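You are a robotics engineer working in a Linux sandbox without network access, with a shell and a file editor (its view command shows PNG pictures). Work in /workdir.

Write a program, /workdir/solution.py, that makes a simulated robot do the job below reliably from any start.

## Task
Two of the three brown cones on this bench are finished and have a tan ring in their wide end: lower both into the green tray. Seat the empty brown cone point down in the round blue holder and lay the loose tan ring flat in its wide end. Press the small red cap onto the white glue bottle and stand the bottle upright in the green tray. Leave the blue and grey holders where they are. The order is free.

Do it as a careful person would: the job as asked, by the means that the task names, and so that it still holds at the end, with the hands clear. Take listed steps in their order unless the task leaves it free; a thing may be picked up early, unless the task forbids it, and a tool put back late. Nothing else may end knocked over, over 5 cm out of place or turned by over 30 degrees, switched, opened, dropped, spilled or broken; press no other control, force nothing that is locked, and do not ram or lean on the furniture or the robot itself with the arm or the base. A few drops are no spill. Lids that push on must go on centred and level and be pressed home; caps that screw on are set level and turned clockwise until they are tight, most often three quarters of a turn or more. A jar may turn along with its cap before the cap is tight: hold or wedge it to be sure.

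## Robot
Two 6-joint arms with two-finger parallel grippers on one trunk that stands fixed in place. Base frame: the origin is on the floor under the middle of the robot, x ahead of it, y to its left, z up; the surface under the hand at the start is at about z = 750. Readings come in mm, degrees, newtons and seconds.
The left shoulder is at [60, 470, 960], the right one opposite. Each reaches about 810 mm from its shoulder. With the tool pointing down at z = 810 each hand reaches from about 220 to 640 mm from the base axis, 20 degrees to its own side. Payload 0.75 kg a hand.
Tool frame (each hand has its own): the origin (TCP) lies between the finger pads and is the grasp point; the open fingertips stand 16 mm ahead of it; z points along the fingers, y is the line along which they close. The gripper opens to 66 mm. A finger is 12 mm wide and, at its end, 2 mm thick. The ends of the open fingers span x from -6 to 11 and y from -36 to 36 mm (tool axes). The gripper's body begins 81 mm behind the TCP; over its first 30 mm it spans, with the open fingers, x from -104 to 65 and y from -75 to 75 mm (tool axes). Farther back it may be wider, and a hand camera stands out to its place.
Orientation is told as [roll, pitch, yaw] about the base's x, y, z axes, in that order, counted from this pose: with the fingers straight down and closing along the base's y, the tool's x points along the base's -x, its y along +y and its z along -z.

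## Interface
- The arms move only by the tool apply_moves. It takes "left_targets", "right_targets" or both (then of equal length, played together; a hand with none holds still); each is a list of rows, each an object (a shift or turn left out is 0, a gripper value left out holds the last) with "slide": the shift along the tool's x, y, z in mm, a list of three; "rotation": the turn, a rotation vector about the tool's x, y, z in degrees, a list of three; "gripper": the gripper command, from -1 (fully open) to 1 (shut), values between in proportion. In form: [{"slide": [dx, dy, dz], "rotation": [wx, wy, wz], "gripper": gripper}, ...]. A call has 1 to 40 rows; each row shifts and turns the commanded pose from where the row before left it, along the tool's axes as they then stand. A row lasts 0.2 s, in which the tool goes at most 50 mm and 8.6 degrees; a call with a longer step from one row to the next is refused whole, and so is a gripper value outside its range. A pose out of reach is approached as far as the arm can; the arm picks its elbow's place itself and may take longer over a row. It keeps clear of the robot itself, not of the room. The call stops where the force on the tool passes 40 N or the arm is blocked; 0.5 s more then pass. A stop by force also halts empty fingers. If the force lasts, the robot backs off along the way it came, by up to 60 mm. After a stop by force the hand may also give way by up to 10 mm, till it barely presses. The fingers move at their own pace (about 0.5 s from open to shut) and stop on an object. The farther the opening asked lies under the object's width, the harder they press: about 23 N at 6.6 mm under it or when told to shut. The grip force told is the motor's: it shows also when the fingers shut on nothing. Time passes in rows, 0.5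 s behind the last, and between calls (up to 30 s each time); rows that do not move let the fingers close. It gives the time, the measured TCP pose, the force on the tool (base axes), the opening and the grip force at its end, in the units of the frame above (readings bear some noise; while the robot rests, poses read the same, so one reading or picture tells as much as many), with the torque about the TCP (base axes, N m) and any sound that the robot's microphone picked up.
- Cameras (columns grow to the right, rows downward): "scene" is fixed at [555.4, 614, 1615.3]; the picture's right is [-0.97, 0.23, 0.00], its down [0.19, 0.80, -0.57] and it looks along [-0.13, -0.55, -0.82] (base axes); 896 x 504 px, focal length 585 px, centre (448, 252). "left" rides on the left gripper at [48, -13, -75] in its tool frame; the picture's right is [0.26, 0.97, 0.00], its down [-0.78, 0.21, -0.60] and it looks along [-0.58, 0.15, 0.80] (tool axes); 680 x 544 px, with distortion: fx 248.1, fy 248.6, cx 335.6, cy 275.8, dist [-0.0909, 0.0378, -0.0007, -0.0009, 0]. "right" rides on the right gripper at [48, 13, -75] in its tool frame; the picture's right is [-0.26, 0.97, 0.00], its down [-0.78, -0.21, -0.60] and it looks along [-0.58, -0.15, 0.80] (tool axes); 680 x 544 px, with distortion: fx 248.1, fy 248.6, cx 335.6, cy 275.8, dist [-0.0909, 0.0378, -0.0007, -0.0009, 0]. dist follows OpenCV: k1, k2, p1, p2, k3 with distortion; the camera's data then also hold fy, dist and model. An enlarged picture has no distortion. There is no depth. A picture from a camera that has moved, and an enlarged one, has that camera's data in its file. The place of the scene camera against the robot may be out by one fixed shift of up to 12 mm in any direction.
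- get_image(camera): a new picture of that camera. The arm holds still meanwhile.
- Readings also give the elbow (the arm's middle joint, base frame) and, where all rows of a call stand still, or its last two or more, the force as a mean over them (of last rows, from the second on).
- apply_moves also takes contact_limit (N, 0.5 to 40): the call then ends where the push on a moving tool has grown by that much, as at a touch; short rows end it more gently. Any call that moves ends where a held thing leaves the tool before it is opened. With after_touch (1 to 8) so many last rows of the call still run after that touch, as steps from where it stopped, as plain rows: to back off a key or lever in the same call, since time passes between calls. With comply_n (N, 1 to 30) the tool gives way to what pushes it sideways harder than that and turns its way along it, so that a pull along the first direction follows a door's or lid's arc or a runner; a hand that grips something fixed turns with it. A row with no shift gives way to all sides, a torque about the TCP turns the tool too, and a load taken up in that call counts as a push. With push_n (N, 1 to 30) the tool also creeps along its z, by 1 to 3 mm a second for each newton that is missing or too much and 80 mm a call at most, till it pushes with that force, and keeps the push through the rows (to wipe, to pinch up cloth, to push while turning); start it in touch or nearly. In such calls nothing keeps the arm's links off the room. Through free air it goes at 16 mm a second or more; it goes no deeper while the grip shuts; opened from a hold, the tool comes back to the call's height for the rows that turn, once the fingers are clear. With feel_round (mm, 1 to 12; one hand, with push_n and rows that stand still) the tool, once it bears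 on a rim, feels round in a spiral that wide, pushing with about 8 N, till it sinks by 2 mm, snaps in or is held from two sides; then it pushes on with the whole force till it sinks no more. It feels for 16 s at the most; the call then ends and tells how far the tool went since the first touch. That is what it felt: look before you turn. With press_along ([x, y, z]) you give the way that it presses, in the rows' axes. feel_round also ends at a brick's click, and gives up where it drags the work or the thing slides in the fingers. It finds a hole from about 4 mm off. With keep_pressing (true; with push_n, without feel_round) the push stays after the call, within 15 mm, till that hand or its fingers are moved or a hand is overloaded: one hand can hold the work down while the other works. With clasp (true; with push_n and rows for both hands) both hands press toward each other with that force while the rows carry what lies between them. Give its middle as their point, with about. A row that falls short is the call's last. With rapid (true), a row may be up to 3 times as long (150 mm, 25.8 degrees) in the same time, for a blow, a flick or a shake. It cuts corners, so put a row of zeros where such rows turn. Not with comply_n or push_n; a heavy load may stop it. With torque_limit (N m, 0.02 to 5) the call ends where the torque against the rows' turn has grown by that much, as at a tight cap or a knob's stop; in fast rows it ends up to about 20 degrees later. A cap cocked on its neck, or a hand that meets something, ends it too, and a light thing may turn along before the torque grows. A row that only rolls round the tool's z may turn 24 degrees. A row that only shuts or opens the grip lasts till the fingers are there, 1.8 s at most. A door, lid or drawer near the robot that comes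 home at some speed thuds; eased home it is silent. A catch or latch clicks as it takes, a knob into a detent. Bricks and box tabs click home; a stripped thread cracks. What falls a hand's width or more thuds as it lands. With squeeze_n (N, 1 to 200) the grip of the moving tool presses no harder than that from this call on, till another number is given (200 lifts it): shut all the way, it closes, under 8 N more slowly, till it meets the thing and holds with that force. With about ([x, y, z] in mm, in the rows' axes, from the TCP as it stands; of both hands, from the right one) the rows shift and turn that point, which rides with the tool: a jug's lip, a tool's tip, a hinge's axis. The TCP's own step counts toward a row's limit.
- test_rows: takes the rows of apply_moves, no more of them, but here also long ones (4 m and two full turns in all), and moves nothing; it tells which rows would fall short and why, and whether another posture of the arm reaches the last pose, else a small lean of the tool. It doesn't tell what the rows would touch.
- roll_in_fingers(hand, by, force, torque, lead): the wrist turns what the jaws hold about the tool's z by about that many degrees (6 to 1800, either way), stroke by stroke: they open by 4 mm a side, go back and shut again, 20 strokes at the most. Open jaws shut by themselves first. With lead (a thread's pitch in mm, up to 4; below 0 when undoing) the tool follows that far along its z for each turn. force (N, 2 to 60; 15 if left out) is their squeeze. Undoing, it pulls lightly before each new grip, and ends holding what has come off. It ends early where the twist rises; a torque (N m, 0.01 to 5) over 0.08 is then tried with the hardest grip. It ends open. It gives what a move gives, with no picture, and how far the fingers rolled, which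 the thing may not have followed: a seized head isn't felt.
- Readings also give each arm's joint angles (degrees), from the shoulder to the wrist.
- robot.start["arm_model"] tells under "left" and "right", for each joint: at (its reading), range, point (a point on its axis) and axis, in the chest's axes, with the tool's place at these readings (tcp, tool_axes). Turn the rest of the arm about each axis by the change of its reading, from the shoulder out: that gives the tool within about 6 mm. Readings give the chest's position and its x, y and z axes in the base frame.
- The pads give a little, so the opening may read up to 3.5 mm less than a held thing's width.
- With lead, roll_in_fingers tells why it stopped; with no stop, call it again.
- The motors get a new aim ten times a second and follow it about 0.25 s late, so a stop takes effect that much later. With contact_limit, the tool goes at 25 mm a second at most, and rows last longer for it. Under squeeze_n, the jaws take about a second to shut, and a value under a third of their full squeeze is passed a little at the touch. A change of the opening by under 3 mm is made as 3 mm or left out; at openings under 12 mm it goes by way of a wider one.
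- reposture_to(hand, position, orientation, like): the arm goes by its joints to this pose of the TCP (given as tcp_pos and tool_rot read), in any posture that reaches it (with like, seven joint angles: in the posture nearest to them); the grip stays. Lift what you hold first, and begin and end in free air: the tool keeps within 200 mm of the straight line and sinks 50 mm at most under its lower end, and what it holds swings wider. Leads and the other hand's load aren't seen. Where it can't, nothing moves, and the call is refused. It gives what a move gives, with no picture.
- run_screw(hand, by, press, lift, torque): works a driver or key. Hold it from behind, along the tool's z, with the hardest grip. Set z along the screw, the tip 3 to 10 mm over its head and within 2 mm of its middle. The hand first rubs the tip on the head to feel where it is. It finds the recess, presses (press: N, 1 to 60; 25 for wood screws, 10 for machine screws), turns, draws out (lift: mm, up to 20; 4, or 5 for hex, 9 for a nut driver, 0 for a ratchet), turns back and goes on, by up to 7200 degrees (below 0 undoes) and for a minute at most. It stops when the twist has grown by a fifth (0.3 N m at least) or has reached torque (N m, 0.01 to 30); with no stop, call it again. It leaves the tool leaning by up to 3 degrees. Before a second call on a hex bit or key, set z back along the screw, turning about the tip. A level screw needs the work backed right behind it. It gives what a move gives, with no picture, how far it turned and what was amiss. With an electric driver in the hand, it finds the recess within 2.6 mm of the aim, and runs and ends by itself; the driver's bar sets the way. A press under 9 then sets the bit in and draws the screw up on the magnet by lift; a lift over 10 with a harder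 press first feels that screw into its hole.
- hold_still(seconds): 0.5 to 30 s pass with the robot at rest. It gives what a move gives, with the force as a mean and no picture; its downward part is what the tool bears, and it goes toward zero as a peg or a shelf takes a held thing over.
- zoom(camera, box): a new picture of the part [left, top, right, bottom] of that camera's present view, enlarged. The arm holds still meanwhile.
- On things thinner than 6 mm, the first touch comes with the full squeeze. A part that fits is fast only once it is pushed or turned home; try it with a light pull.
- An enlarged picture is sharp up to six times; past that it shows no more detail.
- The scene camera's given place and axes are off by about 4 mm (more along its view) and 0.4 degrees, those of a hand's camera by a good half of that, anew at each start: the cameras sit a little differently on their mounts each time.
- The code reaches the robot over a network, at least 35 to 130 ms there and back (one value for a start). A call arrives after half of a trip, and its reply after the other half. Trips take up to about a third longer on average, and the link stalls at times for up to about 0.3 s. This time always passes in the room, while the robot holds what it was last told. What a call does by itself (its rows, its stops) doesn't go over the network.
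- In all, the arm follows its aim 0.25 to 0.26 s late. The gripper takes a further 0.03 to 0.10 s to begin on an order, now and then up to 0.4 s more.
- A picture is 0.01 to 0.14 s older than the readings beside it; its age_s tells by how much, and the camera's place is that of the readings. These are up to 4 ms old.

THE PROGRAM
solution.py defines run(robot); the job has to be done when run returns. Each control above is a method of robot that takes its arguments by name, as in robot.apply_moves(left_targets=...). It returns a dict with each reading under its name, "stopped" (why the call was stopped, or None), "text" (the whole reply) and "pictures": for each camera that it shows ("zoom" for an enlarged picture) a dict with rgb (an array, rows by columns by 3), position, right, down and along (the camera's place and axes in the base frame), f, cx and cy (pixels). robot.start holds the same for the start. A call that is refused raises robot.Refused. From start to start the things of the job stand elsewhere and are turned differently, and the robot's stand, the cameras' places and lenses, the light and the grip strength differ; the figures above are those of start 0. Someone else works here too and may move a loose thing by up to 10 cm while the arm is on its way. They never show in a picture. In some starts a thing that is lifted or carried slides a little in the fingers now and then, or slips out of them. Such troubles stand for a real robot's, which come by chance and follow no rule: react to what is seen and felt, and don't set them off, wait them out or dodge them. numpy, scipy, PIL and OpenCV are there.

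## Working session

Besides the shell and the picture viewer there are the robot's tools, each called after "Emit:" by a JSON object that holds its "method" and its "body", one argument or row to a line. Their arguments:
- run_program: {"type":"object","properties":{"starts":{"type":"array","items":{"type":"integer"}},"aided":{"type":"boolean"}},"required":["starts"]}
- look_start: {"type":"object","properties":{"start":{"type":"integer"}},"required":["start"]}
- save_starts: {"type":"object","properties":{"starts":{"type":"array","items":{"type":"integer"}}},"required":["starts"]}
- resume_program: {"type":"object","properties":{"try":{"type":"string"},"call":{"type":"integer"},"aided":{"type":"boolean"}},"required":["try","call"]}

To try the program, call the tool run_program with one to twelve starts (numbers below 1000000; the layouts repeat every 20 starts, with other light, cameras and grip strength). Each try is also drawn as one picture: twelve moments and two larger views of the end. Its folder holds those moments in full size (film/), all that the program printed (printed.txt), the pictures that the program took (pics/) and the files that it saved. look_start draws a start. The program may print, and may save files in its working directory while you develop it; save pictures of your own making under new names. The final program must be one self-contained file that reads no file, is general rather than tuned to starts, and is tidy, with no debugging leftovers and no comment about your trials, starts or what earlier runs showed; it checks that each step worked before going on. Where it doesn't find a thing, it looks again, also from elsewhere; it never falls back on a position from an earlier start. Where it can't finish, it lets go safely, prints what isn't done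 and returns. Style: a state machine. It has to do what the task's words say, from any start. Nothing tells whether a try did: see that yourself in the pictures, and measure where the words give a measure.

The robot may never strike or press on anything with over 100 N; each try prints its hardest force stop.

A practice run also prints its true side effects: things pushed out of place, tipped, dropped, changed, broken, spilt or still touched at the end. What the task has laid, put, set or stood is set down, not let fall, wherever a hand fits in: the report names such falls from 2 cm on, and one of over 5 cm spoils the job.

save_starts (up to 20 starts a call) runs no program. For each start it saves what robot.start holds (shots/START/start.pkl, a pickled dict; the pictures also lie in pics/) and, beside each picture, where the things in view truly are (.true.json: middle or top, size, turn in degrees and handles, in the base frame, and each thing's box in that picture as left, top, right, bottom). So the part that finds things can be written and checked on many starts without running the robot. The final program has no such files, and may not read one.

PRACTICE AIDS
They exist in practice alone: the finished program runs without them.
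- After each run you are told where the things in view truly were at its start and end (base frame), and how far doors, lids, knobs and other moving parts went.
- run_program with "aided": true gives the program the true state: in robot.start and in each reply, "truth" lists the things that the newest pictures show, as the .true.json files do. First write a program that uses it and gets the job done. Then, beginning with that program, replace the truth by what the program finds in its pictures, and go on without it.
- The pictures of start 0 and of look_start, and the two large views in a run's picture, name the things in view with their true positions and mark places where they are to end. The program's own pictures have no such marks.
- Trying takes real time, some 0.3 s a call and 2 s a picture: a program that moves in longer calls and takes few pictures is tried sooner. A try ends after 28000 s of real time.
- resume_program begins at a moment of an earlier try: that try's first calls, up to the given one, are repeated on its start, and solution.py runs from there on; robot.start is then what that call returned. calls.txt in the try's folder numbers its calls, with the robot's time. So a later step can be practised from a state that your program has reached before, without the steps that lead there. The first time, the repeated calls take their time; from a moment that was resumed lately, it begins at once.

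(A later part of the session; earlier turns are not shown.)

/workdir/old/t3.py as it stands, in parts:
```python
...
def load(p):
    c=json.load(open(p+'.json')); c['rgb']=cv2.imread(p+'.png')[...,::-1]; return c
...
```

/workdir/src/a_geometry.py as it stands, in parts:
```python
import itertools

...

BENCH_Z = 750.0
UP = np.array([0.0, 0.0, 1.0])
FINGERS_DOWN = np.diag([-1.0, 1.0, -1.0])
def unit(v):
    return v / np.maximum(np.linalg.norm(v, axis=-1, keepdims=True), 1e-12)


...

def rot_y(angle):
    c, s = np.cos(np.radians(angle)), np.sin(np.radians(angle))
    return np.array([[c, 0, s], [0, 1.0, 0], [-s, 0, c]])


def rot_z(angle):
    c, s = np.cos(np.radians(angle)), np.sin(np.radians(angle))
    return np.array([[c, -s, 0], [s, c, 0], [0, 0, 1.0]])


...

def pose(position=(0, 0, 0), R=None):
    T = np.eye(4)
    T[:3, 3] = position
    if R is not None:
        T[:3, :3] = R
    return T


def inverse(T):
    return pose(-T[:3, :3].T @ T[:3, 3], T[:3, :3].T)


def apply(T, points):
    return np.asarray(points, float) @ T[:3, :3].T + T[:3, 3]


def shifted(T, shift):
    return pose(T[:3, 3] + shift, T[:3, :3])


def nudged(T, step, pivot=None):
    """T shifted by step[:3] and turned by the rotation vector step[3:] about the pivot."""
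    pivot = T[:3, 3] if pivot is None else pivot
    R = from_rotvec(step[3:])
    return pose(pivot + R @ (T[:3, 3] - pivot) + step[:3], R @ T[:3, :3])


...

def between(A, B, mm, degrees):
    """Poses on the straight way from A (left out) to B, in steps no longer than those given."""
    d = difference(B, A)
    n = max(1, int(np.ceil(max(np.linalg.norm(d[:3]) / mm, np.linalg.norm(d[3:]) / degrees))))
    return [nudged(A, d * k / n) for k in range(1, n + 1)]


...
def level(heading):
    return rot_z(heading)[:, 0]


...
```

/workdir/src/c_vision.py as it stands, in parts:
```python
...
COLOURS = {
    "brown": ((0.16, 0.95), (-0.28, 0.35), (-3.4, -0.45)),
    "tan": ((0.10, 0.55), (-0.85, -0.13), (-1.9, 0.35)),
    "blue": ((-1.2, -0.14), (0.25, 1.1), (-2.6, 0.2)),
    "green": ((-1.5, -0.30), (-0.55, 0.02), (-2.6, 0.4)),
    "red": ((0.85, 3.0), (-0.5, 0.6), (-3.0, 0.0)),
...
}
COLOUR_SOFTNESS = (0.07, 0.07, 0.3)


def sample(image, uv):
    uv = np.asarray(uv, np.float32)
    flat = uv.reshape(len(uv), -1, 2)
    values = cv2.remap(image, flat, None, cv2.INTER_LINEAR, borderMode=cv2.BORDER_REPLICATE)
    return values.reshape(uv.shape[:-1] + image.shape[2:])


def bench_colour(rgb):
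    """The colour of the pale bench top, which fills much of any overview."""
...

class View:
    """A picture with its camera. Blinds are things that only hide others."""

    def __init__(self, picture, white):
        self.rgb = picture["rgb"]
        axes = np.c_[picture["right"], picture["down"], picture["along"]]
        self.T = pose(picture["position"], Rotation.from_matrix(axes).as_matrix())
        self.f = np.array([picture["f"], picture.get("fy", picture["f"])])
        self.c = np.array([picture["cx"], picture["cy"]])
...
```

```bash
cd /workdir; cp -r src old/src_v1; cp lib.py dims.py calib.py old/; 
python - <<'EOF'
s=open('src/a_geometry.py').read()
s=s.replace('''def between(A, B, mm, degrees):''','''def lever(pivot, axes=np.eye(3)):
    """Turns a small nudge about the pivot, given in these axes, into one about the base's origin."""
    return np.block([[axes, np.radians(np.cross(pivot, axes.T).T)], [np.zeros((3, 3)), axes]])


def between(A, B, mm, degrees):''')
s=s.replace('''def rot_y(angle):
    c, s = np.cos(np.radians(angle)), np.sin(np.radians(angle))
    return np.array([[c, 0, s], [0, 1.0, 0], [-s, 0, c]])


def rot_z(angle):
    c, s = np.cos(np.radians(angle)), np.sin(np.radians(angle))
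    return np.array([[c, -s, 0], [s, c, 0], [0, 0, 1.0]])
''','''def rot(axis, angle):
    """The turn about axis 0, 1 or 2; a stack of turns for an array of angles."""
    a, b = (axis + 1) % 3, (axis + 2) % 3
    R = np.zeros(np.shape(angle) + (3, 3))
    R[..., axis, axis] = 1
    R[..., a, a] = R[..., b, b] = np.cos(np.radians(angle))
    R[..., b, a] = np.sin(np.radians(angle))
    R[..., a, b] = -R[..., b, a]
    return R


rot_x, rot_y, rot_z = (functools.partial(rot, axis) for axis in range(3))
''').replace('import itertools','import functools\nimport itertools')
s=s.replace('''def pose(position=(0, 0, 0), R=None):
    T = np.eye(4)
    T[:3, 3] = position
    if R is not None:
        T[:3, :3] = R
    return T
''','''def pose(position=(0, 0, 0), R=np.eye(3)):
    T = np.zeros(np.broadcast_shapes(np.shape(position)[:-1], R.shape[:-2]) + (4, 4))
    T[..., :3, :3], T[..., :3, 3], T[..., 3, 3] = R, position, 1
    return T
''').replace('''    return pose(T[:3, 3] + shift, T[:3, :3])''','''    return pose(T[..., :3, 3] + shift, T[..., :3, :3])''')
s=s.replace('BENCH_Z = 750.0\n','BENCH_Z = 750.0\n')
open('src/a_geometry.py','w').write(s)
EOF
cat > src/b_shapes.py <<'EOF'
# ---------------------------------------------------------------- shapes
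# Each thing is a few convex parts, with its origin under its middle and z along its axis.


class Part:
    """A convex body."""

    def __init__(self, *loops):
        self.points = np.vstack(loops).astype(float)
        hull = ConvexHull(self.points)
        self.faces = self.points[hull.simplices]
        self.planes = np.unique(hull.equations.round(5), axis=0)
        self.centre = (self.points.max(0) + self.points.min(0)) / 2
        self.radius = np.linalg.norm(self.points - self.centre, axis=1).max()
        ends, sides = [], []
        for face, others in enumerate(hull.neighbors):
            for corner, other in enumerate(others):
                if other > face and hull.equations[face, :3] @ hull.equations[other, :3] < 1 - 1e-7:
                    ends.append(self.points[np.delete(hull.simplices[face], corner)])
                    sides.append(hull.equations[[face, other]])
        self.ends, self.sides = np.array(ends), np.array(sides)

    def outline(self, eye):
        """The edges that bound the part as seen from the eye, and their outward directions."""
        facing = self.sides[..., :3] @ eye + self.sides[..., 3] > 0
        ends = self.ends[facing[:, 0] != facing[:, 1]]
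        out = unit(np.cross(ends[:, 0] - eye, ends[:, 1] - eye))
        return ends, out * np.sign(((ends[:, 0] - self.centre) * out).sum(1))[:, None]

    def entry(self, eye, rays):
        """Where each ray from the eye enters the part, in ray lengths; infinite if it misses."""
        result = np.full(len(rays), np.inf)
        way = self.centre - eye
        near = way @ way - np.maximum(unit(rays) @ way, 0) ** 2 < self.radius ** 2
        if near.any():
            rate = rays[near] @ self.planes[:, :3].T
            rate[np.abs(rate) < 1e-9] = 1e-9
            t = -(self.planes[:, :3] @ eye + self.planes[:, 3]) / rate
            first, last = np.where(rate < 0, t, 0).max(1), np.where(rate > 0, t, np.inf).min(1)
            result[near] = np.where(first < last, first, np.inf)
        return result

    def gap(self, points, enough):
        """A lower bound of the distance to the nearest point, counted no farther than enough."""
        near = points[((points - self.centre) ** 2).sum(1) < (self.radius + enough) ** 2]
        return (near @ self.planes[:, :3].T + self.planes[:, 3]).max(1).min(initial=enough)

    def skin(self, spacing, lids=True):
        """Points all over the surface; without lids, the level faces are left out."""
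        found = []
        for face in self.faces:
            if lids or np.ptp(face[:, 2]) > 1e-6:
                n = int(np.linalg.norm(face - np.roll(face, 1, axis=0), axis=1).max() / spacing) + 1
                a, b = np.triu_indices(n + 1)
                found.append(np.c_[a, b - a, n - b] @ face / n)
        found = np.vstack(found)
        return found[np.unique((found / spacing).round(), axis=0, return_index=True)[1]]


def loop(radius, z, n=24):
    a = np.arange(n) * 2 * np.pi / n
    return np.c_[radius * np.cos(a), radius * np.sin(a), np.full(n, float(z))]


def rounded(half_x, half_y, corner, z):
    return np.array([np.array([sx * (half_x - corner), sy * (half_y - corner), z]) + corner * level(start + a)
                     for sx, sy, start in ((1, 1, 0), (-1, 1, 90), (-1, -1, 180), (1, -1, 270))
                     for a in (0, 22.5, 45, 67.5, 90)])


def bulged(corner, flat, corner_z, flat_z):
    """A hexagon whose sides bow a little."""
    corners = loop(corner, corner_z, 6)
    points = []
    for k, t in itertools.product(range(6), (0, 0.25, 0.5, 0.75)):
        bow = (flat - corner * np.cos(np.pi / 6)) * level(60 * k + 30) + (flat_z - corner_z) * UP
        points.append((1 - t) * corners[k] + t * corners[(k + 1) % 6] + 4 * t * (1 - t) * bow)
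    return np.array(points)


def box(xs, ys, zs):
    return np.array(list(itertools.product(xs, ys, zs)), float)


class Shape:
    """Convex parts of one colour, and the two ends of a hole through them if there is one."""

    def __init__(self, colour, parts, hole=(), walls=None):
        self.colour, self.parts, self.hole, self.walls = colour, parts, hole, walls
        self.points = np.vstack([part.points for part in parts])
        self.height = self.points[:, 2].max()
        self.centre = self.height / 2 * UP
        self.radius = np.linalg.norm(self.points - self.centre, axis=1).max()

    @functools.cached_property
    def cloud(self):
        if self.walls:
            return np.vstack([wall.skin(8, lids=False) for wall in self.walls])
        return np.vstack([part.skin(6) for part in self.parts])


HOLDER_PARTS = [Part(loop(39.8, 0, 32), loop(39.8, 6, 32)), Part(loop(28.5, 6, 32), loop(27.5, 50, 32))]
RING_RIM = bulged(32.2, 29.4, 15.2, 14.7)
TRAY_FLOOR = np.array([114.0, 139.0, 4.0])

BLUE_HOLDER = Shape("blue", HOLDER_PARTS)
GREY_HOLDER = Shape("grey", HOLDER_PARTS)
CONE = Shape("brown", [Part(loop(2.3, 0, 6), loop(39.9, 97.4, 6))])
RING = Shape("tan", [Part(RING_RIM, RING_RIM - 1.5 * UP, loop(16, 0))], hole=(loop(7.7, 0), loop(7.7, 2.5)))
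CAP = Shape("red", [Part(loop(6.2, 0, 16), loop(6.0, 10, 16), loop(4.8, 30, 16), loop(3.2, 32.5, 16))])
BOTTLE = Shape("white", [
    Part(rounded(15.3, 9.5, 9, 0), rounded(16.8, 11, 10.5, 3), rounded(16.8, 11, 10.5, 42),
         rounded(15.3, 9.8, 9.5, 52), loop(6.8, 61, 16)),
    Part(loop(7.6, 63, 16), loop(7.6, 72, 16), loop(3.8, 77, 16)),
    Part(loop(3.8, 77, 12), loop(1.2, 108, 12))])
TRAY = Shape("green", [Part(rounded(129.8, 154.8, 20, 49.2), rounded(129.8, 154.8, 20, 44.9)),
                       Part(rounded(113, 142.7, 12, 0), rounded(117, 146.7, 12, 44.9))],
             walls=[Part(rounded(*half, 5, 0), rounded(*half, 5, 50)) for half in (TRAY_FLOOR[:2], (129, 154))])

# The hand, in the tool frame. A finger is given from its pad outward.
BLADE_POINTS = np.vstack([box((-0.7, 9.0), (0, 1.6), (16.3,)),
                          [[-16.5, 4.1, -30], [21.4, 4.1, -30], [17.6, 24, -30], [-8, 24, -30]]])
KNUCKLE_POINTS = np.vstack([[[-15.5, 3, -26], [21.5, 3, -26], [20, 24, -26], [20, 42, -36]],
                            box((31,), (3, 42), (-42,)), box((-26, 35), (3, 42), (-54, -81))])
BLADES = {side: Shape("black", [Part(BLADE_POINTS * [1, side, 1])]) for side in (1, -1)}
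KNUCKLES = {side: Shape("black", [Part(KNUCKLE_POINTS * [1, side, 1])]) for side in (1, -1)}
PALM = Shape("black", [Part(box((-36, 15), (-75, 75), (-66, -125))),
                       Part(box((-106, -36), (-26, 26), (-72, -135)))])
WRIST = Shape("black", [Part(box((15, 68), (-40, 40), (-64, -111))),
                        Part(box((15, 36), (-75, 75), (-76, -125))),
                        Part(box((-35, 35), (-45, 45), (-111, -235)))])
LINK = Shape("black", [Part(box((-45, 45), (-50, 50), (-40, 340)))])
PLATFORM = Part(box((-300, 195), (-600, 600), (780, 838)))


class Body:
    """Something with an uncertain pose: on its own, or riding on a carrier."""

    centre = np.zeros(3)

    def __init__(self, local, carrier=None):
        self.local, self.carrier = local, carrier

    @property
    def T(self):
        return self.local if self.carrier is None else self.carrier.T @ self.local

    @property
    def position(self):
        return self.T[:3, 3]

    @property
    def middle(self):
        return apply(self.T, self.centre)

    def ride(self, carrier):
        self.local = self.T if carrier is None else inverse(carrier.T) @ self.T
        self.carrier = carrier

    def levers(self):
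        """How the pose moves with a correction of this body and of each of its carriers."""
        if self.carrier is None:
            return {self: lever(self.middle)}
        return {self: lever(self.middle, self.carrier.T[:3, :3]), **self.carrier.levers()}

    def correct(self, step):
        self.local = nudged(self.local, step, apply(self.local, self.centre))


class Thing(Body):
    """A shape at a pose, with the share of its outline last in sight and how well that fitted."""

    def __init__(self, name, shape, local, carrier=None):
        super().__init__(local, carrier)
        self.name, self.shape, self.centre = name, shape, shape.centre
        self.seen = self.quality = 0.0

    def at(self, T):
        return Thing(self.name, self.shape, T)


class Belief:
    """One covariance for the errors of all cameras, arms and things."""

    def __init__(self):
        self.covariance = np.zeros((0, 0))
        self.spans = {}

    def restart(self, owner, slack):
        if owner not in self.spans:
            self.spans[owner] = slice(len(self.covariance), len(self.covariance) + len(slack))
            self.covariance = np.pad(self.covariance, (0, len(slack)))
        self.covariance[self.spans[owner], :] = self.covariance[:, self.spans[owner]] = 0
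        self.loosen(owner, slack)

    def loosen(self, owner, slack):
        self.covariance[self.spans[owner], self.spans[owner]] += np.diag(np.square(slack) + 1e-6)

    def levers(self, body):
        matrix = np.zeros((6, len(self.covariance)))
        for owner, part in body.levers().items():
            if owner in self.spans:
                matrix[:, self.spans[owner]] = part
        return matrix

    def correct(self, step):
        for owner, span in self.spans.items():
            owner.correct(step[span])

    def doubt(self, body, other):
        """How far, in mm, the body's middle may be out as seen from the other body."""
        matrix = (np.linalg.inv(lever(body.middle)) @ (self.levers(body) - self.levers(other)))[:3]
        return np.sqrt(np.linalg.eigvalsh(matrix @ self.covariance @ matrix.T)[-1])


EOF
python - <<'EOF'
s=open('/workdir/src/c_vision.py').read()
head=s[:s.index('class View:')]
rest='''def camera_pose(picture):
    axes = np.c_[picture["right"], picture["down"], picture["along"]]
    return pose(picture["position"], Rotation.from_matrix(axes).as_matrix())


class View:
    """A picture and the camera that took it. Blinds are things that only hide others."""

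    def __init__(self, picture, camera, white, blinds=()):
        self.camera, self.blinds = camera, list(blinds)
        self.f = np.array([picture["f"], picture.get("fy", picture["f"])])
        self.c = np.array([picture["cx"], picture["cy"]])
        self.dist = np.array(picture.get("dist", np.zeros(5)), float)
        self.rgb = picture["rgb"]
        self.size = np.array(self.rgb.shape[1::-1])
        balanced = (cv2.GaussianBlur(self.rgb.astype(np.float32), (0, 0), 0.7) + 1.5) / white.astype(np.float32)
        self.tone = np.sqrt(balanced)
        logs = np.log(balanced)
        self.features = (logs[..., 0] - logs[..., 1], logs[..., 2] - logs[..., 1], logs[..., 1])
        self.maps = {}

    def likeness(self, colour, blur=0):
        """For each pixel, from 0 to 1, how well it fits the colour."""
        if (colour, blur) not in self.maps:
            if blur:
                result = cv2.GaussianBlur(self.likeness(colour), (0, 0), blur)
            else:
                result = np.ones(self.rgb.shape[:2], np.float32)
                for value, (low, high), soft in zip(self.features, COLOURS[colour], COLOUR_SOFTNESS):
                    result *= np.clip(np.minimum(value - low, high - value) / soft + 0.5, 0, 1)
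            self.maps[colour, blur] = result
        return self.maps[colour, blur]

    def project(self, points):
        """Pixels of the points, and which of them lie in the picture."""
        q = apply(inverse(self.camera.T), points)
        x, y = (q[..., k] / np.maximum(q[..., 2], 1.0) for k in (0, 1))
        r2 = x * x + y * y
        k1, k2, p1, p2 = self.dist[:4]
        near = np.minimum(r2, 3.0)
        radial = 1 + k1 * near + k2 * near ** 2
        u = (x * radial + 2 * p1 * x * y + p2 * (r2 + 2 * x * x)) * self.f[0] + self.c[0]
        v = (y * radial + 2 * p2 * x * y + p1 * (r2 + 2 * y * y)) * self.f[1] + self.c[1]
        inside = (q[..., 2] > 10) & (r2 < 3.0) & (u > 3) & (v > 3) & (u < self.size[0] - 4) & (v < self.size[1] - 4)
        return np.stack([u, v], -1), inside

    def pixel(self, point):
        """The size of a pixel at the point, in mm."""
        return np.linalg.norm(point - self.camera.position, axis=-1) / self.f[0]

    def covers(self, thing):
        way = apply(inverse(self.camera.T), thing.middle)
        return (np.abs(way[:2]) - 1.6 * thing.shape.radius < 0.6 * self.size / self.f * way[2]).all()


def spread(ends, out, spacing):
    """Evenly spaced points on the edges, each with its edge's outward direction."""
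    reach = np.r_[0, np.cumsum(np.linalg.norm(ends[:, 1] - ends[:, 0], axis=1))]
    n = int(np.clip(reach[-1] / spacing, 8, 160))
    at = (np.arange(n) + 0.5) * reach[-1] / n
    k = np.searchsorted(reach, at) - 1
    t = ((at - reach[k]) / (reach[k + 1] - reach[k]))[:, None]
    return ends[k, 0] * (1 - t) + ends[k, 1] * t, out[k]


def silhouette(shape, eye, spacing):
    """Points on the edges that bound the shape and its hole, with directions off the shape."""
    points, outs = [np.zeros((0, 3))], [np.zeros((0, 3))]
    for part in shape.parts:
        ends, out = part.outline(eye)
        if len(ends):
            p, out = spread(ends, out, spacing)
            free = np.ones(len(p), bool)
            for other in shape.parts:
                if other is not part:
                    free &= np.isinf(other.entry(eye, p + 0.3 * out - eye))
            points.append(p[free])
            outs.append(out[free])
    for rim, other in zip(shape.hole, shape.hole[::-1]):
        ends = np.stack([rim, np.roll(rim, -1, axis=0)], axis=1)
        out = unit(np.cross(ends[:, 0] - eye, ends[:, 1] - eye))
        out *= np.sign(((rim.mean(0) - rim) * out).sum(1))[:, None]
        p, out = spread(ends, out, spacing / 2)
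        across = eye + (p - eye) * (other[0, 2] - eye[2]) / (rim[0, 2] - eye[2] + 1e-9)
        free = np.linalg.norm(across[:, :2], axis=1) < np.linalg.norm(other[0, :2])
        points.append(p[free])
        outs.append(out[free])
    return np.vstack(points), np.vstack(outs)


class Outline:
    """Points on a thing's outline that the view should show, given what else is there."""

    def __init__(self, view, thing, others=()):
        self.view, self.colour = view, thing.shape.colour
        self.eye, T = view.camera.position, thing.T
        points, outs = silhouette(thing.shape, apply(inverse(T), self.eye), max(2.5 * view.pixel(thing.middle), 1.0))
        self.total = max(len(points), 1)
        points, outs = apply(T, points), outs @ T[:3, :3].T
        keep = view.project(points)[1]
        keep[keep] = ~self.hidden(points[keep], outs[keep], [o for o in others if o is not thing])
        self.points, outs = points[keep], outs[keep]
        self.count = len(self.points)
        uv = view.project(self.points + 0.1 * np.eye(4, 3)[:, None])[0]
        self.uv, self.slope = uv[3], np.moveaxis(uv[:3] - uv[3], 0, -1) / 0.1
        along = np.einsum("nij,nj->ni", self.slope, np.cross(outs, self.points - self.eye))
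        normal = unit(along[:, ::-1] * [1, -1])
        self.normal = normal * np.sign(np.einsum("ni,nij,nj->n", normal, self.slope, outs))[:, None]
        self.pixels_per_mm = np.linalg.norm(np.einsum("ni,nij->nj", self.normal, self.slope), axis=1)

    def hidden(self, points, outs, others):
        hidden = np.zeros(len(points), bool)
        margin = 2.0 * self.view.pixel(points)[:, None] * outs
        probes = np.vstack([points + margin, points - margin])
        rays = unit(probes - self.eye)
        for other in others:
            way = other.middle - self.eye
            if (way @ way - np.maximum(rays @ way, 0) ** 2 < other.shape.radius ** 2).any():
                back = inverse(other.T)
                eye = apply(back, self.eye)
                limit = np.inf if other.shape.colour == self.colour else 1.0
                for part in other.shape.parts:
                    hidden |= (part.entry(eye, apply(back, probes) - eye) < limit).reshape(2, -1).any(0)
        return hidden

    def flow(self):
        """How each point moves in the picture with a small nudge about the base's origin."""
        return np.concatenate([self.slope, np.radians(np.cross(self.points[:, None], self.slope))], axis=2)

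    def measure(self, reach):
        """How far outward the true edge lies at each point, and how sure that is."""
        offsets = np.arange(-reach - 3, reach + 3.1, 0.5)
        uv = self.uv[:, None] + offsets[:, None] * self.normal[:, None]
        sideways = self.normal[:, None, ::-1] * [1, -1]
        tone = sum(sample(self.view.tone, uv + k * sideways) for k in (-1, 0, 1)) / 3
        like = sample(self.view.likeness(self.colour), uv)
        step = np.linalg.norm(tone[:, 7:-5] - tone[:, 5:-7], axis=-1)
        inner = np.maximum(like[:, 3:-11], like[:, 1:-13])
        outer = np.minimum(like[:, 11:-3], like[:, 13:-1])
        if self.colour in PALE:
            trust, faint = 0.25 + 0.75 * inner, 0.02
        else:
            trust, faint = inner * (1 - 0.85 * outer), 0.04
        offsets, before, at, after = offsets[7:-7], step[:, :-2], step[:, 1:-1], step[:, 2:]
        worth = trust * at ** 2 / (at ** 2 + faint ** 2) * (at >= before) * (at > after)
        liking = worth * (at + 0.02) ** 0.3 * np.exp(-0.5 * (offsets / reach) ** 2)
        peaks = offsets + 0.5 * np.clip(0.5 * (after - before) / np.maximum(2 * at - before - after, 1e-6), -0.5, 0.5)
        best = np.arange(self.count), liking.argmax(1)
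        return peaks[best], worth[best]

    def agreement(self):
        """From 0 to 1, how well the picture bears the outline out."""
        if self.count < 8:
            return 0.0
        offset, worth = self.measure(4)
        return float(np.mean(np.minimum(1.5 * worth, 1) * np.exp(-(offset / (1 + 0.5 * self.pixels_per_mm)) ** 4)))


class Fit:
    """Corrects a belief so that the outlines of some things meet the edges in one view."""

    def __init__(self, belief, view, things, others):
        self.belief, self.view, self.things = belief, view, list(things)
        self.others = self.things + [o for o in others if o not in self.things] + view.blinds
        self.before = [(owner, dict(vars(owner))) for owner in belief.spans]
        self.root = np.linalg.cholesky(belief.covariance)
        self.moved = np.zeros(len(self.root))
        self.remaining = np.eye(len(self.root))

    def outlines(self):
        """Each outline in sight, with how its points move for each unit of the belief's doubt."""
        camera = self.belief.levers(self.view.camera)
        for thing in self.things:
            outline = Outline(self.view, thing, self.others)
            if outline.count >= 8:
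                yield outline, outline.flow() @ ((self.belief.levers(thing) - camera) @ self.root)

    def step(self, step):
        self.moved += step
        self.belief.correct(self.root @ step)

    def search(self):
        """Lays the outlines roughly on their colours, where the doubt is too wide for edges."""
        found = [(o, flow, slice(None, None, max(1, o.count // 36))) for o, flow in self.outlines()
                 if o.colour not in PALE + ("black",)]
        if not found:
            return
        flows = np.vstack([np.vstack(flow[some]) for _, flow, some in found])
        sizes, ways = np.linalg.svd(flows / np.sqrt(len(flows) / 2), full_matrices=False)[1:]
        ways, random = ways[:6], np.random.default_rng(0)
        mean, scatter = np.zeros(6), 1.2 * np.eye(6)
        for blur in (8, 5, 3, 2, 2):
            if sizes[0] < max(blur, 3):
                continue
            tries = mean + random.standard_normal((800, 6)) @ scatter.T
            tries[0] = mean
            score = -0.01 * ((tries + ways @ self.moved) ** 2).sum(1)
            for outline, flow, some in found:
                uv = outline.uv[some] + np.moveaxis(flow[some] @ ways.T @ tries.T, -1, 0)
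                like, depth = self.view.likeness(outline.colour, blur), 0.8 * blur * outline.normal[some]
                contrast = sample(like, uv - depth) - sample(like, uv + depth)
                score += contrast.mean(1) * min(1.0, outline.count / 40)
            best = tries[np.argsort(-score)[:32]]
            mean = best[:8].mean(0)
            scatter = 1.2 * np.linalg.cholesky(np.cov(best.T) + 1e-4 * np.eye(6))
        self.step(mean @ ways)

    def refine(self, reaches=(10, 6, 4, 3)):
        """Robust least squares. Each outline may also swell and shift a little, as no model is exact."""
        n = len(self.moved)
        for reach in reaches:
            found = list(self.outlines())
            if not found:
                break
            rows, offsets, worths, noises = [], [], [], []
            for k, (outline, flow) in enumerate(found):
                noise = 0.4 + 0.2 * outline.pixels_per_mm
                own = np.zeros((outline.count, len(found), 3))
                own[:, k] = noise[:, None] * np.c_[np.ones(outline.count), 0.5 * outline.normal]
                rows.append(np.c_[np.einsum("ni,nij->nj", outline.normal, flow), own.reshape(outline.count, -1)])
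                offset, worth = outline.measure(reach)
                offsets.append(offset)
                worths.append(worth * min(1.0, 20.0 / outline.count))
                noises.append(noise)
            J, offset, worth, noise = (np.concatenate(x) for x in (rows, offsets, worths, noises))
            step, moved = np.zeros(J.shape[1]), np.r_[self.moved, np.zeros(3 * len(found))]
            for width in (reach, reach / 2, reach / 3, reach / 4):
                weight = worth / noise ** 2 / (1 + ((offset - J @ step) / np.maximum(width, noise)) ** 2) ** 2
                information = J.T @ (J * weight[:, None]) + np.eye(len(step))
                step = np.linalg.solve(information, J.T @ (weight * offset) - moved)
            self.remaining = np.linalg.inv(information)[:n, :n]
            self.step(step[:n])
        for thing in self.things:
            outline = Outline(self.view, thing, self.others)
            thing.seen, thing.quality = outline.count / outline.total, outline.agreement()

    def keep(self):
        covariance = self.root @ self.remaining @ self.root.T
        self.belief.covariance = (covariance + covariance.T) / 2 + 1e-9 * np.eye(len(covariance))

    def undo(self):
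        for owner, state in self.before:
            vars(owner).update(state, **{key: vars(owner)[key] for key in ("seen", "quality") if key in state})


def unexplained(view, colour, others):
    """The colour's likeness, without what known things account for."""
    like = view.likeness(colour).copy()
    for other in others:
        if other.shape.colour == colour or (colour == "tan" and other.shape is CONE):
            for part in other.shape.parts:
                uv, inside = view.project(apply(other.T, part.points))
                if inside.any():
                    corners = np.clip(uv, -5000, 5000).round().astype(np.int32)
                    cv2.fillConvexPoly(like, cv2.convexHull(corners), 0.0)
    return like


def hunches(view, thing, others, rests, low, high):
    """Poses, best first, at which the thing's outline would fall on edges of its colour."""
    shape = thing.shape
    step = max(2.5, shape.radius / 15)
    grid = step * (box(range(20), range(20), (9.5,)) - 9.5)
    corners = box(*[(-10 * step - shape.radius / 2, 10 * step + shape.radius / 2)] * 2, (0, shape.height))
    like = unexplained(view, shape.colour, others)
    found, blurred = [], {}
    for x, y in itertools.product(*(np.arange(a + 10 * step, b + 10 * step, 20 * step) for a, b in zip(low, high))):
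        anchor = np.array([x, y, BENCH_Z])
        uv, inside = view.project(anchor + np.r_[corners, grid[::21]])
        if not inside.any():
            continue
        (left, top), (right, bottom) = np.clip([uv.min(0), uv.max(0)], 0, view.size).astype(int)
        if like[top:bottom, left:right].sum() * view.pixel(anchor) ** 2 < 0.1 * shape.radius ** 2:
            continue
        blur = int(np.clip(round(0.5 * step / view.pixel(anchor)), 1, 8))
        if blur not in blurred:
            blurred[blur] = cv2.GaussianBlur(np.dstack([like, view.tone]), (0, 0), 0.8 * blur)
        for rest in rests:
            outline = Outline(view, thing.at(shifted(rest, anchor)))
            if outline.count < 8:
                continue
            some = slice(None, None, max(1, outline.count // 28))
            uv, inside = view.project(outline.points[some] + grid[:, None])
            inner, outer = (sample(blurred[blur], uv + side * blur * outline.normal[some]) for side in (-1.3, 1.3))
            if shape.colour in PALE:
                edge = ((inner - outer)[..., 1:] ** 2).sum(-1)
                contrast = inner[..., 0] * edge / (edge + 0.05 ** 2)
            else:
                contrast = inner[..., 0] - outer[..., 0]
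            score = (contrast * inside).mean(1) * np.sqrt(outline.count / outline.total)
            found.append((score.max(), shifted(rest, anchor + grid[score.argmax()])))
    return [T for score, T in sorted(found, key=lambda item: -item[0]) if score > 0.08]


def merit(thing):
    return thing.quality * min(1.0, 0.4 + thing.seen) * (thing.seen > 0.2)


def detect(view, thing, others, rests, low, high):
    """The thing at the pose that fits the view best, between two corners of the bench; or None."""
    others = [o for o in others if o is not thing]
    tried = []
    for T in hunches(view, thing, others, rests, low, high)[:8]:
        trial, belief = thing.at(T), Belief()
        belief.restart(trial, [0.15 * thing.shape.radius + 3] * 2 + [2, 0.5, 0.5, 12])
        Fit(belief, view, [trial], others).refine((6, 4, 3))
        tried.append(trial)
        if merit(trial) > 0.9:
            break
    return max(tried, key=merit, default=None)


'''
head=head.replace('COLOUR_SOFTNESS = (0.07, 0.07, 0.3)\n','COLOUR_SOFTNESS = (0.07, 0.07, 0.3)\nPALE = ("white", "grey")\n')
open('/workdir/src/c_vision.py','w').write(head+rest)
EOF
cat > lib.py <<'EOF'
import os
os.environ['OPENBLAS_NUM_THREADS']='1'; os.environ['OMP_NUM_THREADS']='1'
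import glob,json,pickle,time,sys
for _f in sorted(glob.glob('/workdir/src/[a-y]_*.py')):
    exec(compile(open(_f).read(),_f,'exec'))
np.set_printoptions(precision=2,suppress=True,linewidth=190)
def loadpic(p):
    c=json.load(open(p+'.json')); c['rgb']=np.ascontiguousarray(cv2.imread(p+'.png')[...,::-1]); return c
def draw(view,things,others=(),s=1):
    im=cv2.resize((255*(view.rgb/255.)**0.7).astype(np.uint8),None,fx=s,fy=s,interpolation=cv2.INTER_CUBIC)
    for t in things:
        o=Outline(view,t,list(things)+list(others)+view.blinds)
        if o.count<1: continue
        off,w=o.measure(4)
        for uv,d,ww in zip(o.uv,off,w):
            col=(0,255,0) if ww>0.4 and abs(d)<1.5 else (255,0,255)
            x,y=np.round((uv+0.5)*s-0.5).astype(int); im[max(y,0):y+2,max(x,0):x+2]=col
    return im
def truth_things(s):
    th={}
    for c in ['scene','left','right']:
        for t in json.load(open(f'/workdir/shots/{s%20}/pics/000_{c}.true.json'))['things']:
            th[(t['name'],tuple(t.get('centre',t.get('top'))))]=t
    out={}; by=[t['top'][1] for t in th.values() if t['name']=='blue cone holder'][0]
    for t in th.values():
        if 'centre' not in t: continue
        n={'finished cone':('cone',CONE),'brown cone':('empty cone',CONE),'green packing tray':('tray',TRAY),'tan ring':('ring',RING),'glue bottle':('bottle',BOTTLE),'glue bottle cap':('cap',CAP)}.get(t['name'])
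        if n is None: continue
        T=pose([*t['centre'][:2],t['foot_top_z'][0]],rot_z(t['yaw'])); name=n[0]
        if name=='cone':
            h='blue' if t['centre'][1]==by else 'grey'; name='first cone' if h=='blue' else 'second cone'
            out[h+' holder']=Thing(h+' holder',BLUE_HOLDER if h=='blue' else GREY_HOLDER,pose([*t['centre'][:2],750]))
        out[name]=Thing(name,n[1],T)
    return out
def tile(ims,cols,path,scale=1):
    if scale!=1: ims=[cv2.resize(i,None,fx=scale,fy=scale,interpolation=cv2.INTER_AREA) for i in ims]
    h=max(i.shape[0] for i in ims);w=max(i.shape[1] for i in ims)
    W=np.zeros((h*((len(ims)+cols-1)//cols),w*cols,3),np.uint8)
    for k,i in enumerate(ims): W[(k//cols)*h:(k//cols)*h+i.shape[0],(k%cols)*w:(k%cols)*w+i.shape[1]]=i
    cv2.imwrite(path,W[...,::-1])
EOF
cat > d1.py <<'EOF'
from lib import *
def up(yaws,z=0): return [pose(z*UP,rot_z(a)) for a in yaws]
order=[('tray',TRAY,up(range(0,180,10))),('blue holder',BLUE_HOLDER,up([0])),('grey holder',GREY_HOLDER,up([0])),('c1',CONE,up(range(0,60,20),2)),('c2',CONE,up(range(0,60,20),2)),('c3',CONE,up(range(0,60,20),2)),('ring',RING,up(range(0,60,20))),('cap',CAP,up([0])),('bottle',BOTTLE,up(range(0,180,45)))]
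ims=[]
for s in range(20):
    d=pickle.load(open(f'shots/{s}/start.pkl','rb')); p=d['pictures']['scene']; tr=truth_things(s)
    v=View(p,Body(camera_pose(p)),bench_colour(p['rgb'])); got=[]; line=''; t0=time.time()
    for n,sh,rests in order:
        t1=time.time(); t=detect(v,Thing(n,sh,np.eye(4)),got,rests,(270,-600),(800,600))
        if t is None: line+=f' | {n[:4]} none'; continue
        e=min([np.linalg.norm((t.position-x.position)[:2]) for x in tr.values() if x.shape is sh],default=-1)
        line+=' | %s %.2f %3d%s'%(n[:4],merit(t),e,'!' if e>25 else ' ')
        if merit(t)>0.4: got.append(t)
    print('%2d'%s,line,'%.1fs'%(time.time()-t0)); ims.append(draw(v,got))
tile(ims,4,'pics/m.png',0.5)
EOF
timeout 500 python d1.py
```

```text
 0  | tray 0.68   6  | blue 0.65   3  | grey 0.76   3  | c1 0.98   5  | c2 0.86   5  | c3 0.82   4  | ring 0.77   4  | cap 0.54  90! | bott 0.80   2  2.5s
 1  | tray 0.47  20  | blue 0.76  17  | grey 0.80  24  | c1 0.89  15  | c2 0.86  19  | c3 0.59  18  | ring 0.90  16  | cap 0.98  18  | bott 0.80  23  2.3s
 2  | tray 0.49   8  | blue 0.70   8  | grey 0.80  12  | c1 0.94   8  | c2 0.93  10  | c3 0.62   7  | ring 0.83   6  | cap 0.90  12  | bott 0.80  11  2.3s
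 3  | tray 0.69   7  | blue 0.70   6  | grey 0.75   6  | c1 0.98   7  | c2 0.94   5  | c3 0.90   4  | ring 0.80   6  | cap 0.67 287! | bott 0.58 561! 2.3s
 4  | tray 0.77   3  | blue 0.67   4  | grey 0.81   5  | c1 0.94   4  | c2 0.90   4  | c3 0.83   3  | ring 0.93   4  | cap 0.60 102! | bott 0.55 314! 2.0s
 5  | tray 0.44   4  | blue 0.77   4  | grey 0.70   1  | c1 0.93  12  | c2 0.92   0  | c3 0.89   3  | ring 0.86  11  | cap 1.00   2  | bott 0.82   3  2.7s
 6  | tray 0.62   9  | blue 0.72   8  | grey 0.71   7  | c1 0.93  13  | c2 0.89   8  | c3 0.70   7  | ring 0.84  12  | cap 0.99   7  | bott 0.76   6  2.6s
 7  | tray 0.86  15  | blue 0.68  19  | grey 0.68  15  | c1 0.99  21  | c2 0.93  18  | c3 0.84  14  | ring 0.90  24  | cap 1.00  18  | bott 0.59 443! 2.5s
 8  | tray 0.72  11  | blue 0.66  12  | grey 0.67  10  | c1 0.99  15  | c2 0.91  11  | c3 0.88   9  | ring 0.89  16  | cap 0.99  12  | bott 0.53 227! 2.3s
 9  | tray 0.74   8  | blue 0.69  10  | grey 0.78   9  | c1 0.98  10  | c2 0.87  10  | c3 0.85   9  | ring 0.75  10  | cap 0.79   9  | bott 0.67  13  2.5s
10  | tray 0.72   5  | blue 0.73   9  | grey 0.81   6  | c1 0.99   6  | c2 0.94   8  | c3 0.68   8  | ring 0.93  10  | cap 0.74   8  | bott 0.82   7  2.0s
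11  | tray 0.63   5  | blue 0.76   8  | grey 0.68   5  | c1 0.97  14  | c2 0.88   6  | c3 0.84   3  | ring 0.86  13  | cap 1.00   7  | bott 0.82   7  2.3s
12  | tray 0.68   8  | blue 0.71   8  | grey 0.77  13  | c1 0.86   7  | c2 0.80  11  | c3 0.69  10  | ring 0.85   7  | cap 0.59 578! | bott 0.76  15  2.6s
13  | tray 0.55   7  | blue 0.77   5  | grey 0.77   8  | c1 0.97   8  | c2 0.89   5  | c3 0.89   3  | ring 0.88   4  | cap 0.99   6  | bott 0.76 327! 2.4s
14  | tray 0.82  13  | blue 0.70  13  | grey 0.78  15  | c1 0.92  14  | c2 0.79  12  | c3 0.60  13  | ring 0.91  12  | cap 0.66 253! | bott 0.80  26! 2.5s
15  | tray 0.56  11  | blue 0.71   9  | grey 0.83  17  | c1 0.81  12  | c2 0.79   9  | c3 0.78  13  | ring 0.83   7  | cap 0.63 132! | bott 0.85  15  2.5s
16  | tray 0.70   5  | blue 0.71   4  | grey 0.80   6  | c1 0.93   5  | c2 0.92   2  | c3 0.90   4  | ring 0.80   4  | cap 0.55  77! | bott 0.69  17  2.2s
17  | tray 0.71   6  | blue 0.69   5  | grey 0.79   7  | c1 0.91   5  | c2 0.97   8  | c3 0.80   5  | ring 0.79   4  | cap 0.52 164! | bott 0.87   6  2.4s
18  | tray 0.88   4  | blue 0.67   5  | grey 0.74   6  | c1 1.00   4  | c2 0.79   7  | c3 0.78   5  | ring 0.92   4  | cap 0.91   5  | bott 0.64   5  2.1s
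19  | tray 0.61  38! | blue 0.65   3  | grey 0.74   3  | c1 0.91   6  | c2 0.94   5  | c3 0.87   1  | ring 0.96   3  | cap 0.79   4  | bott 0.86   3  2.4s
```

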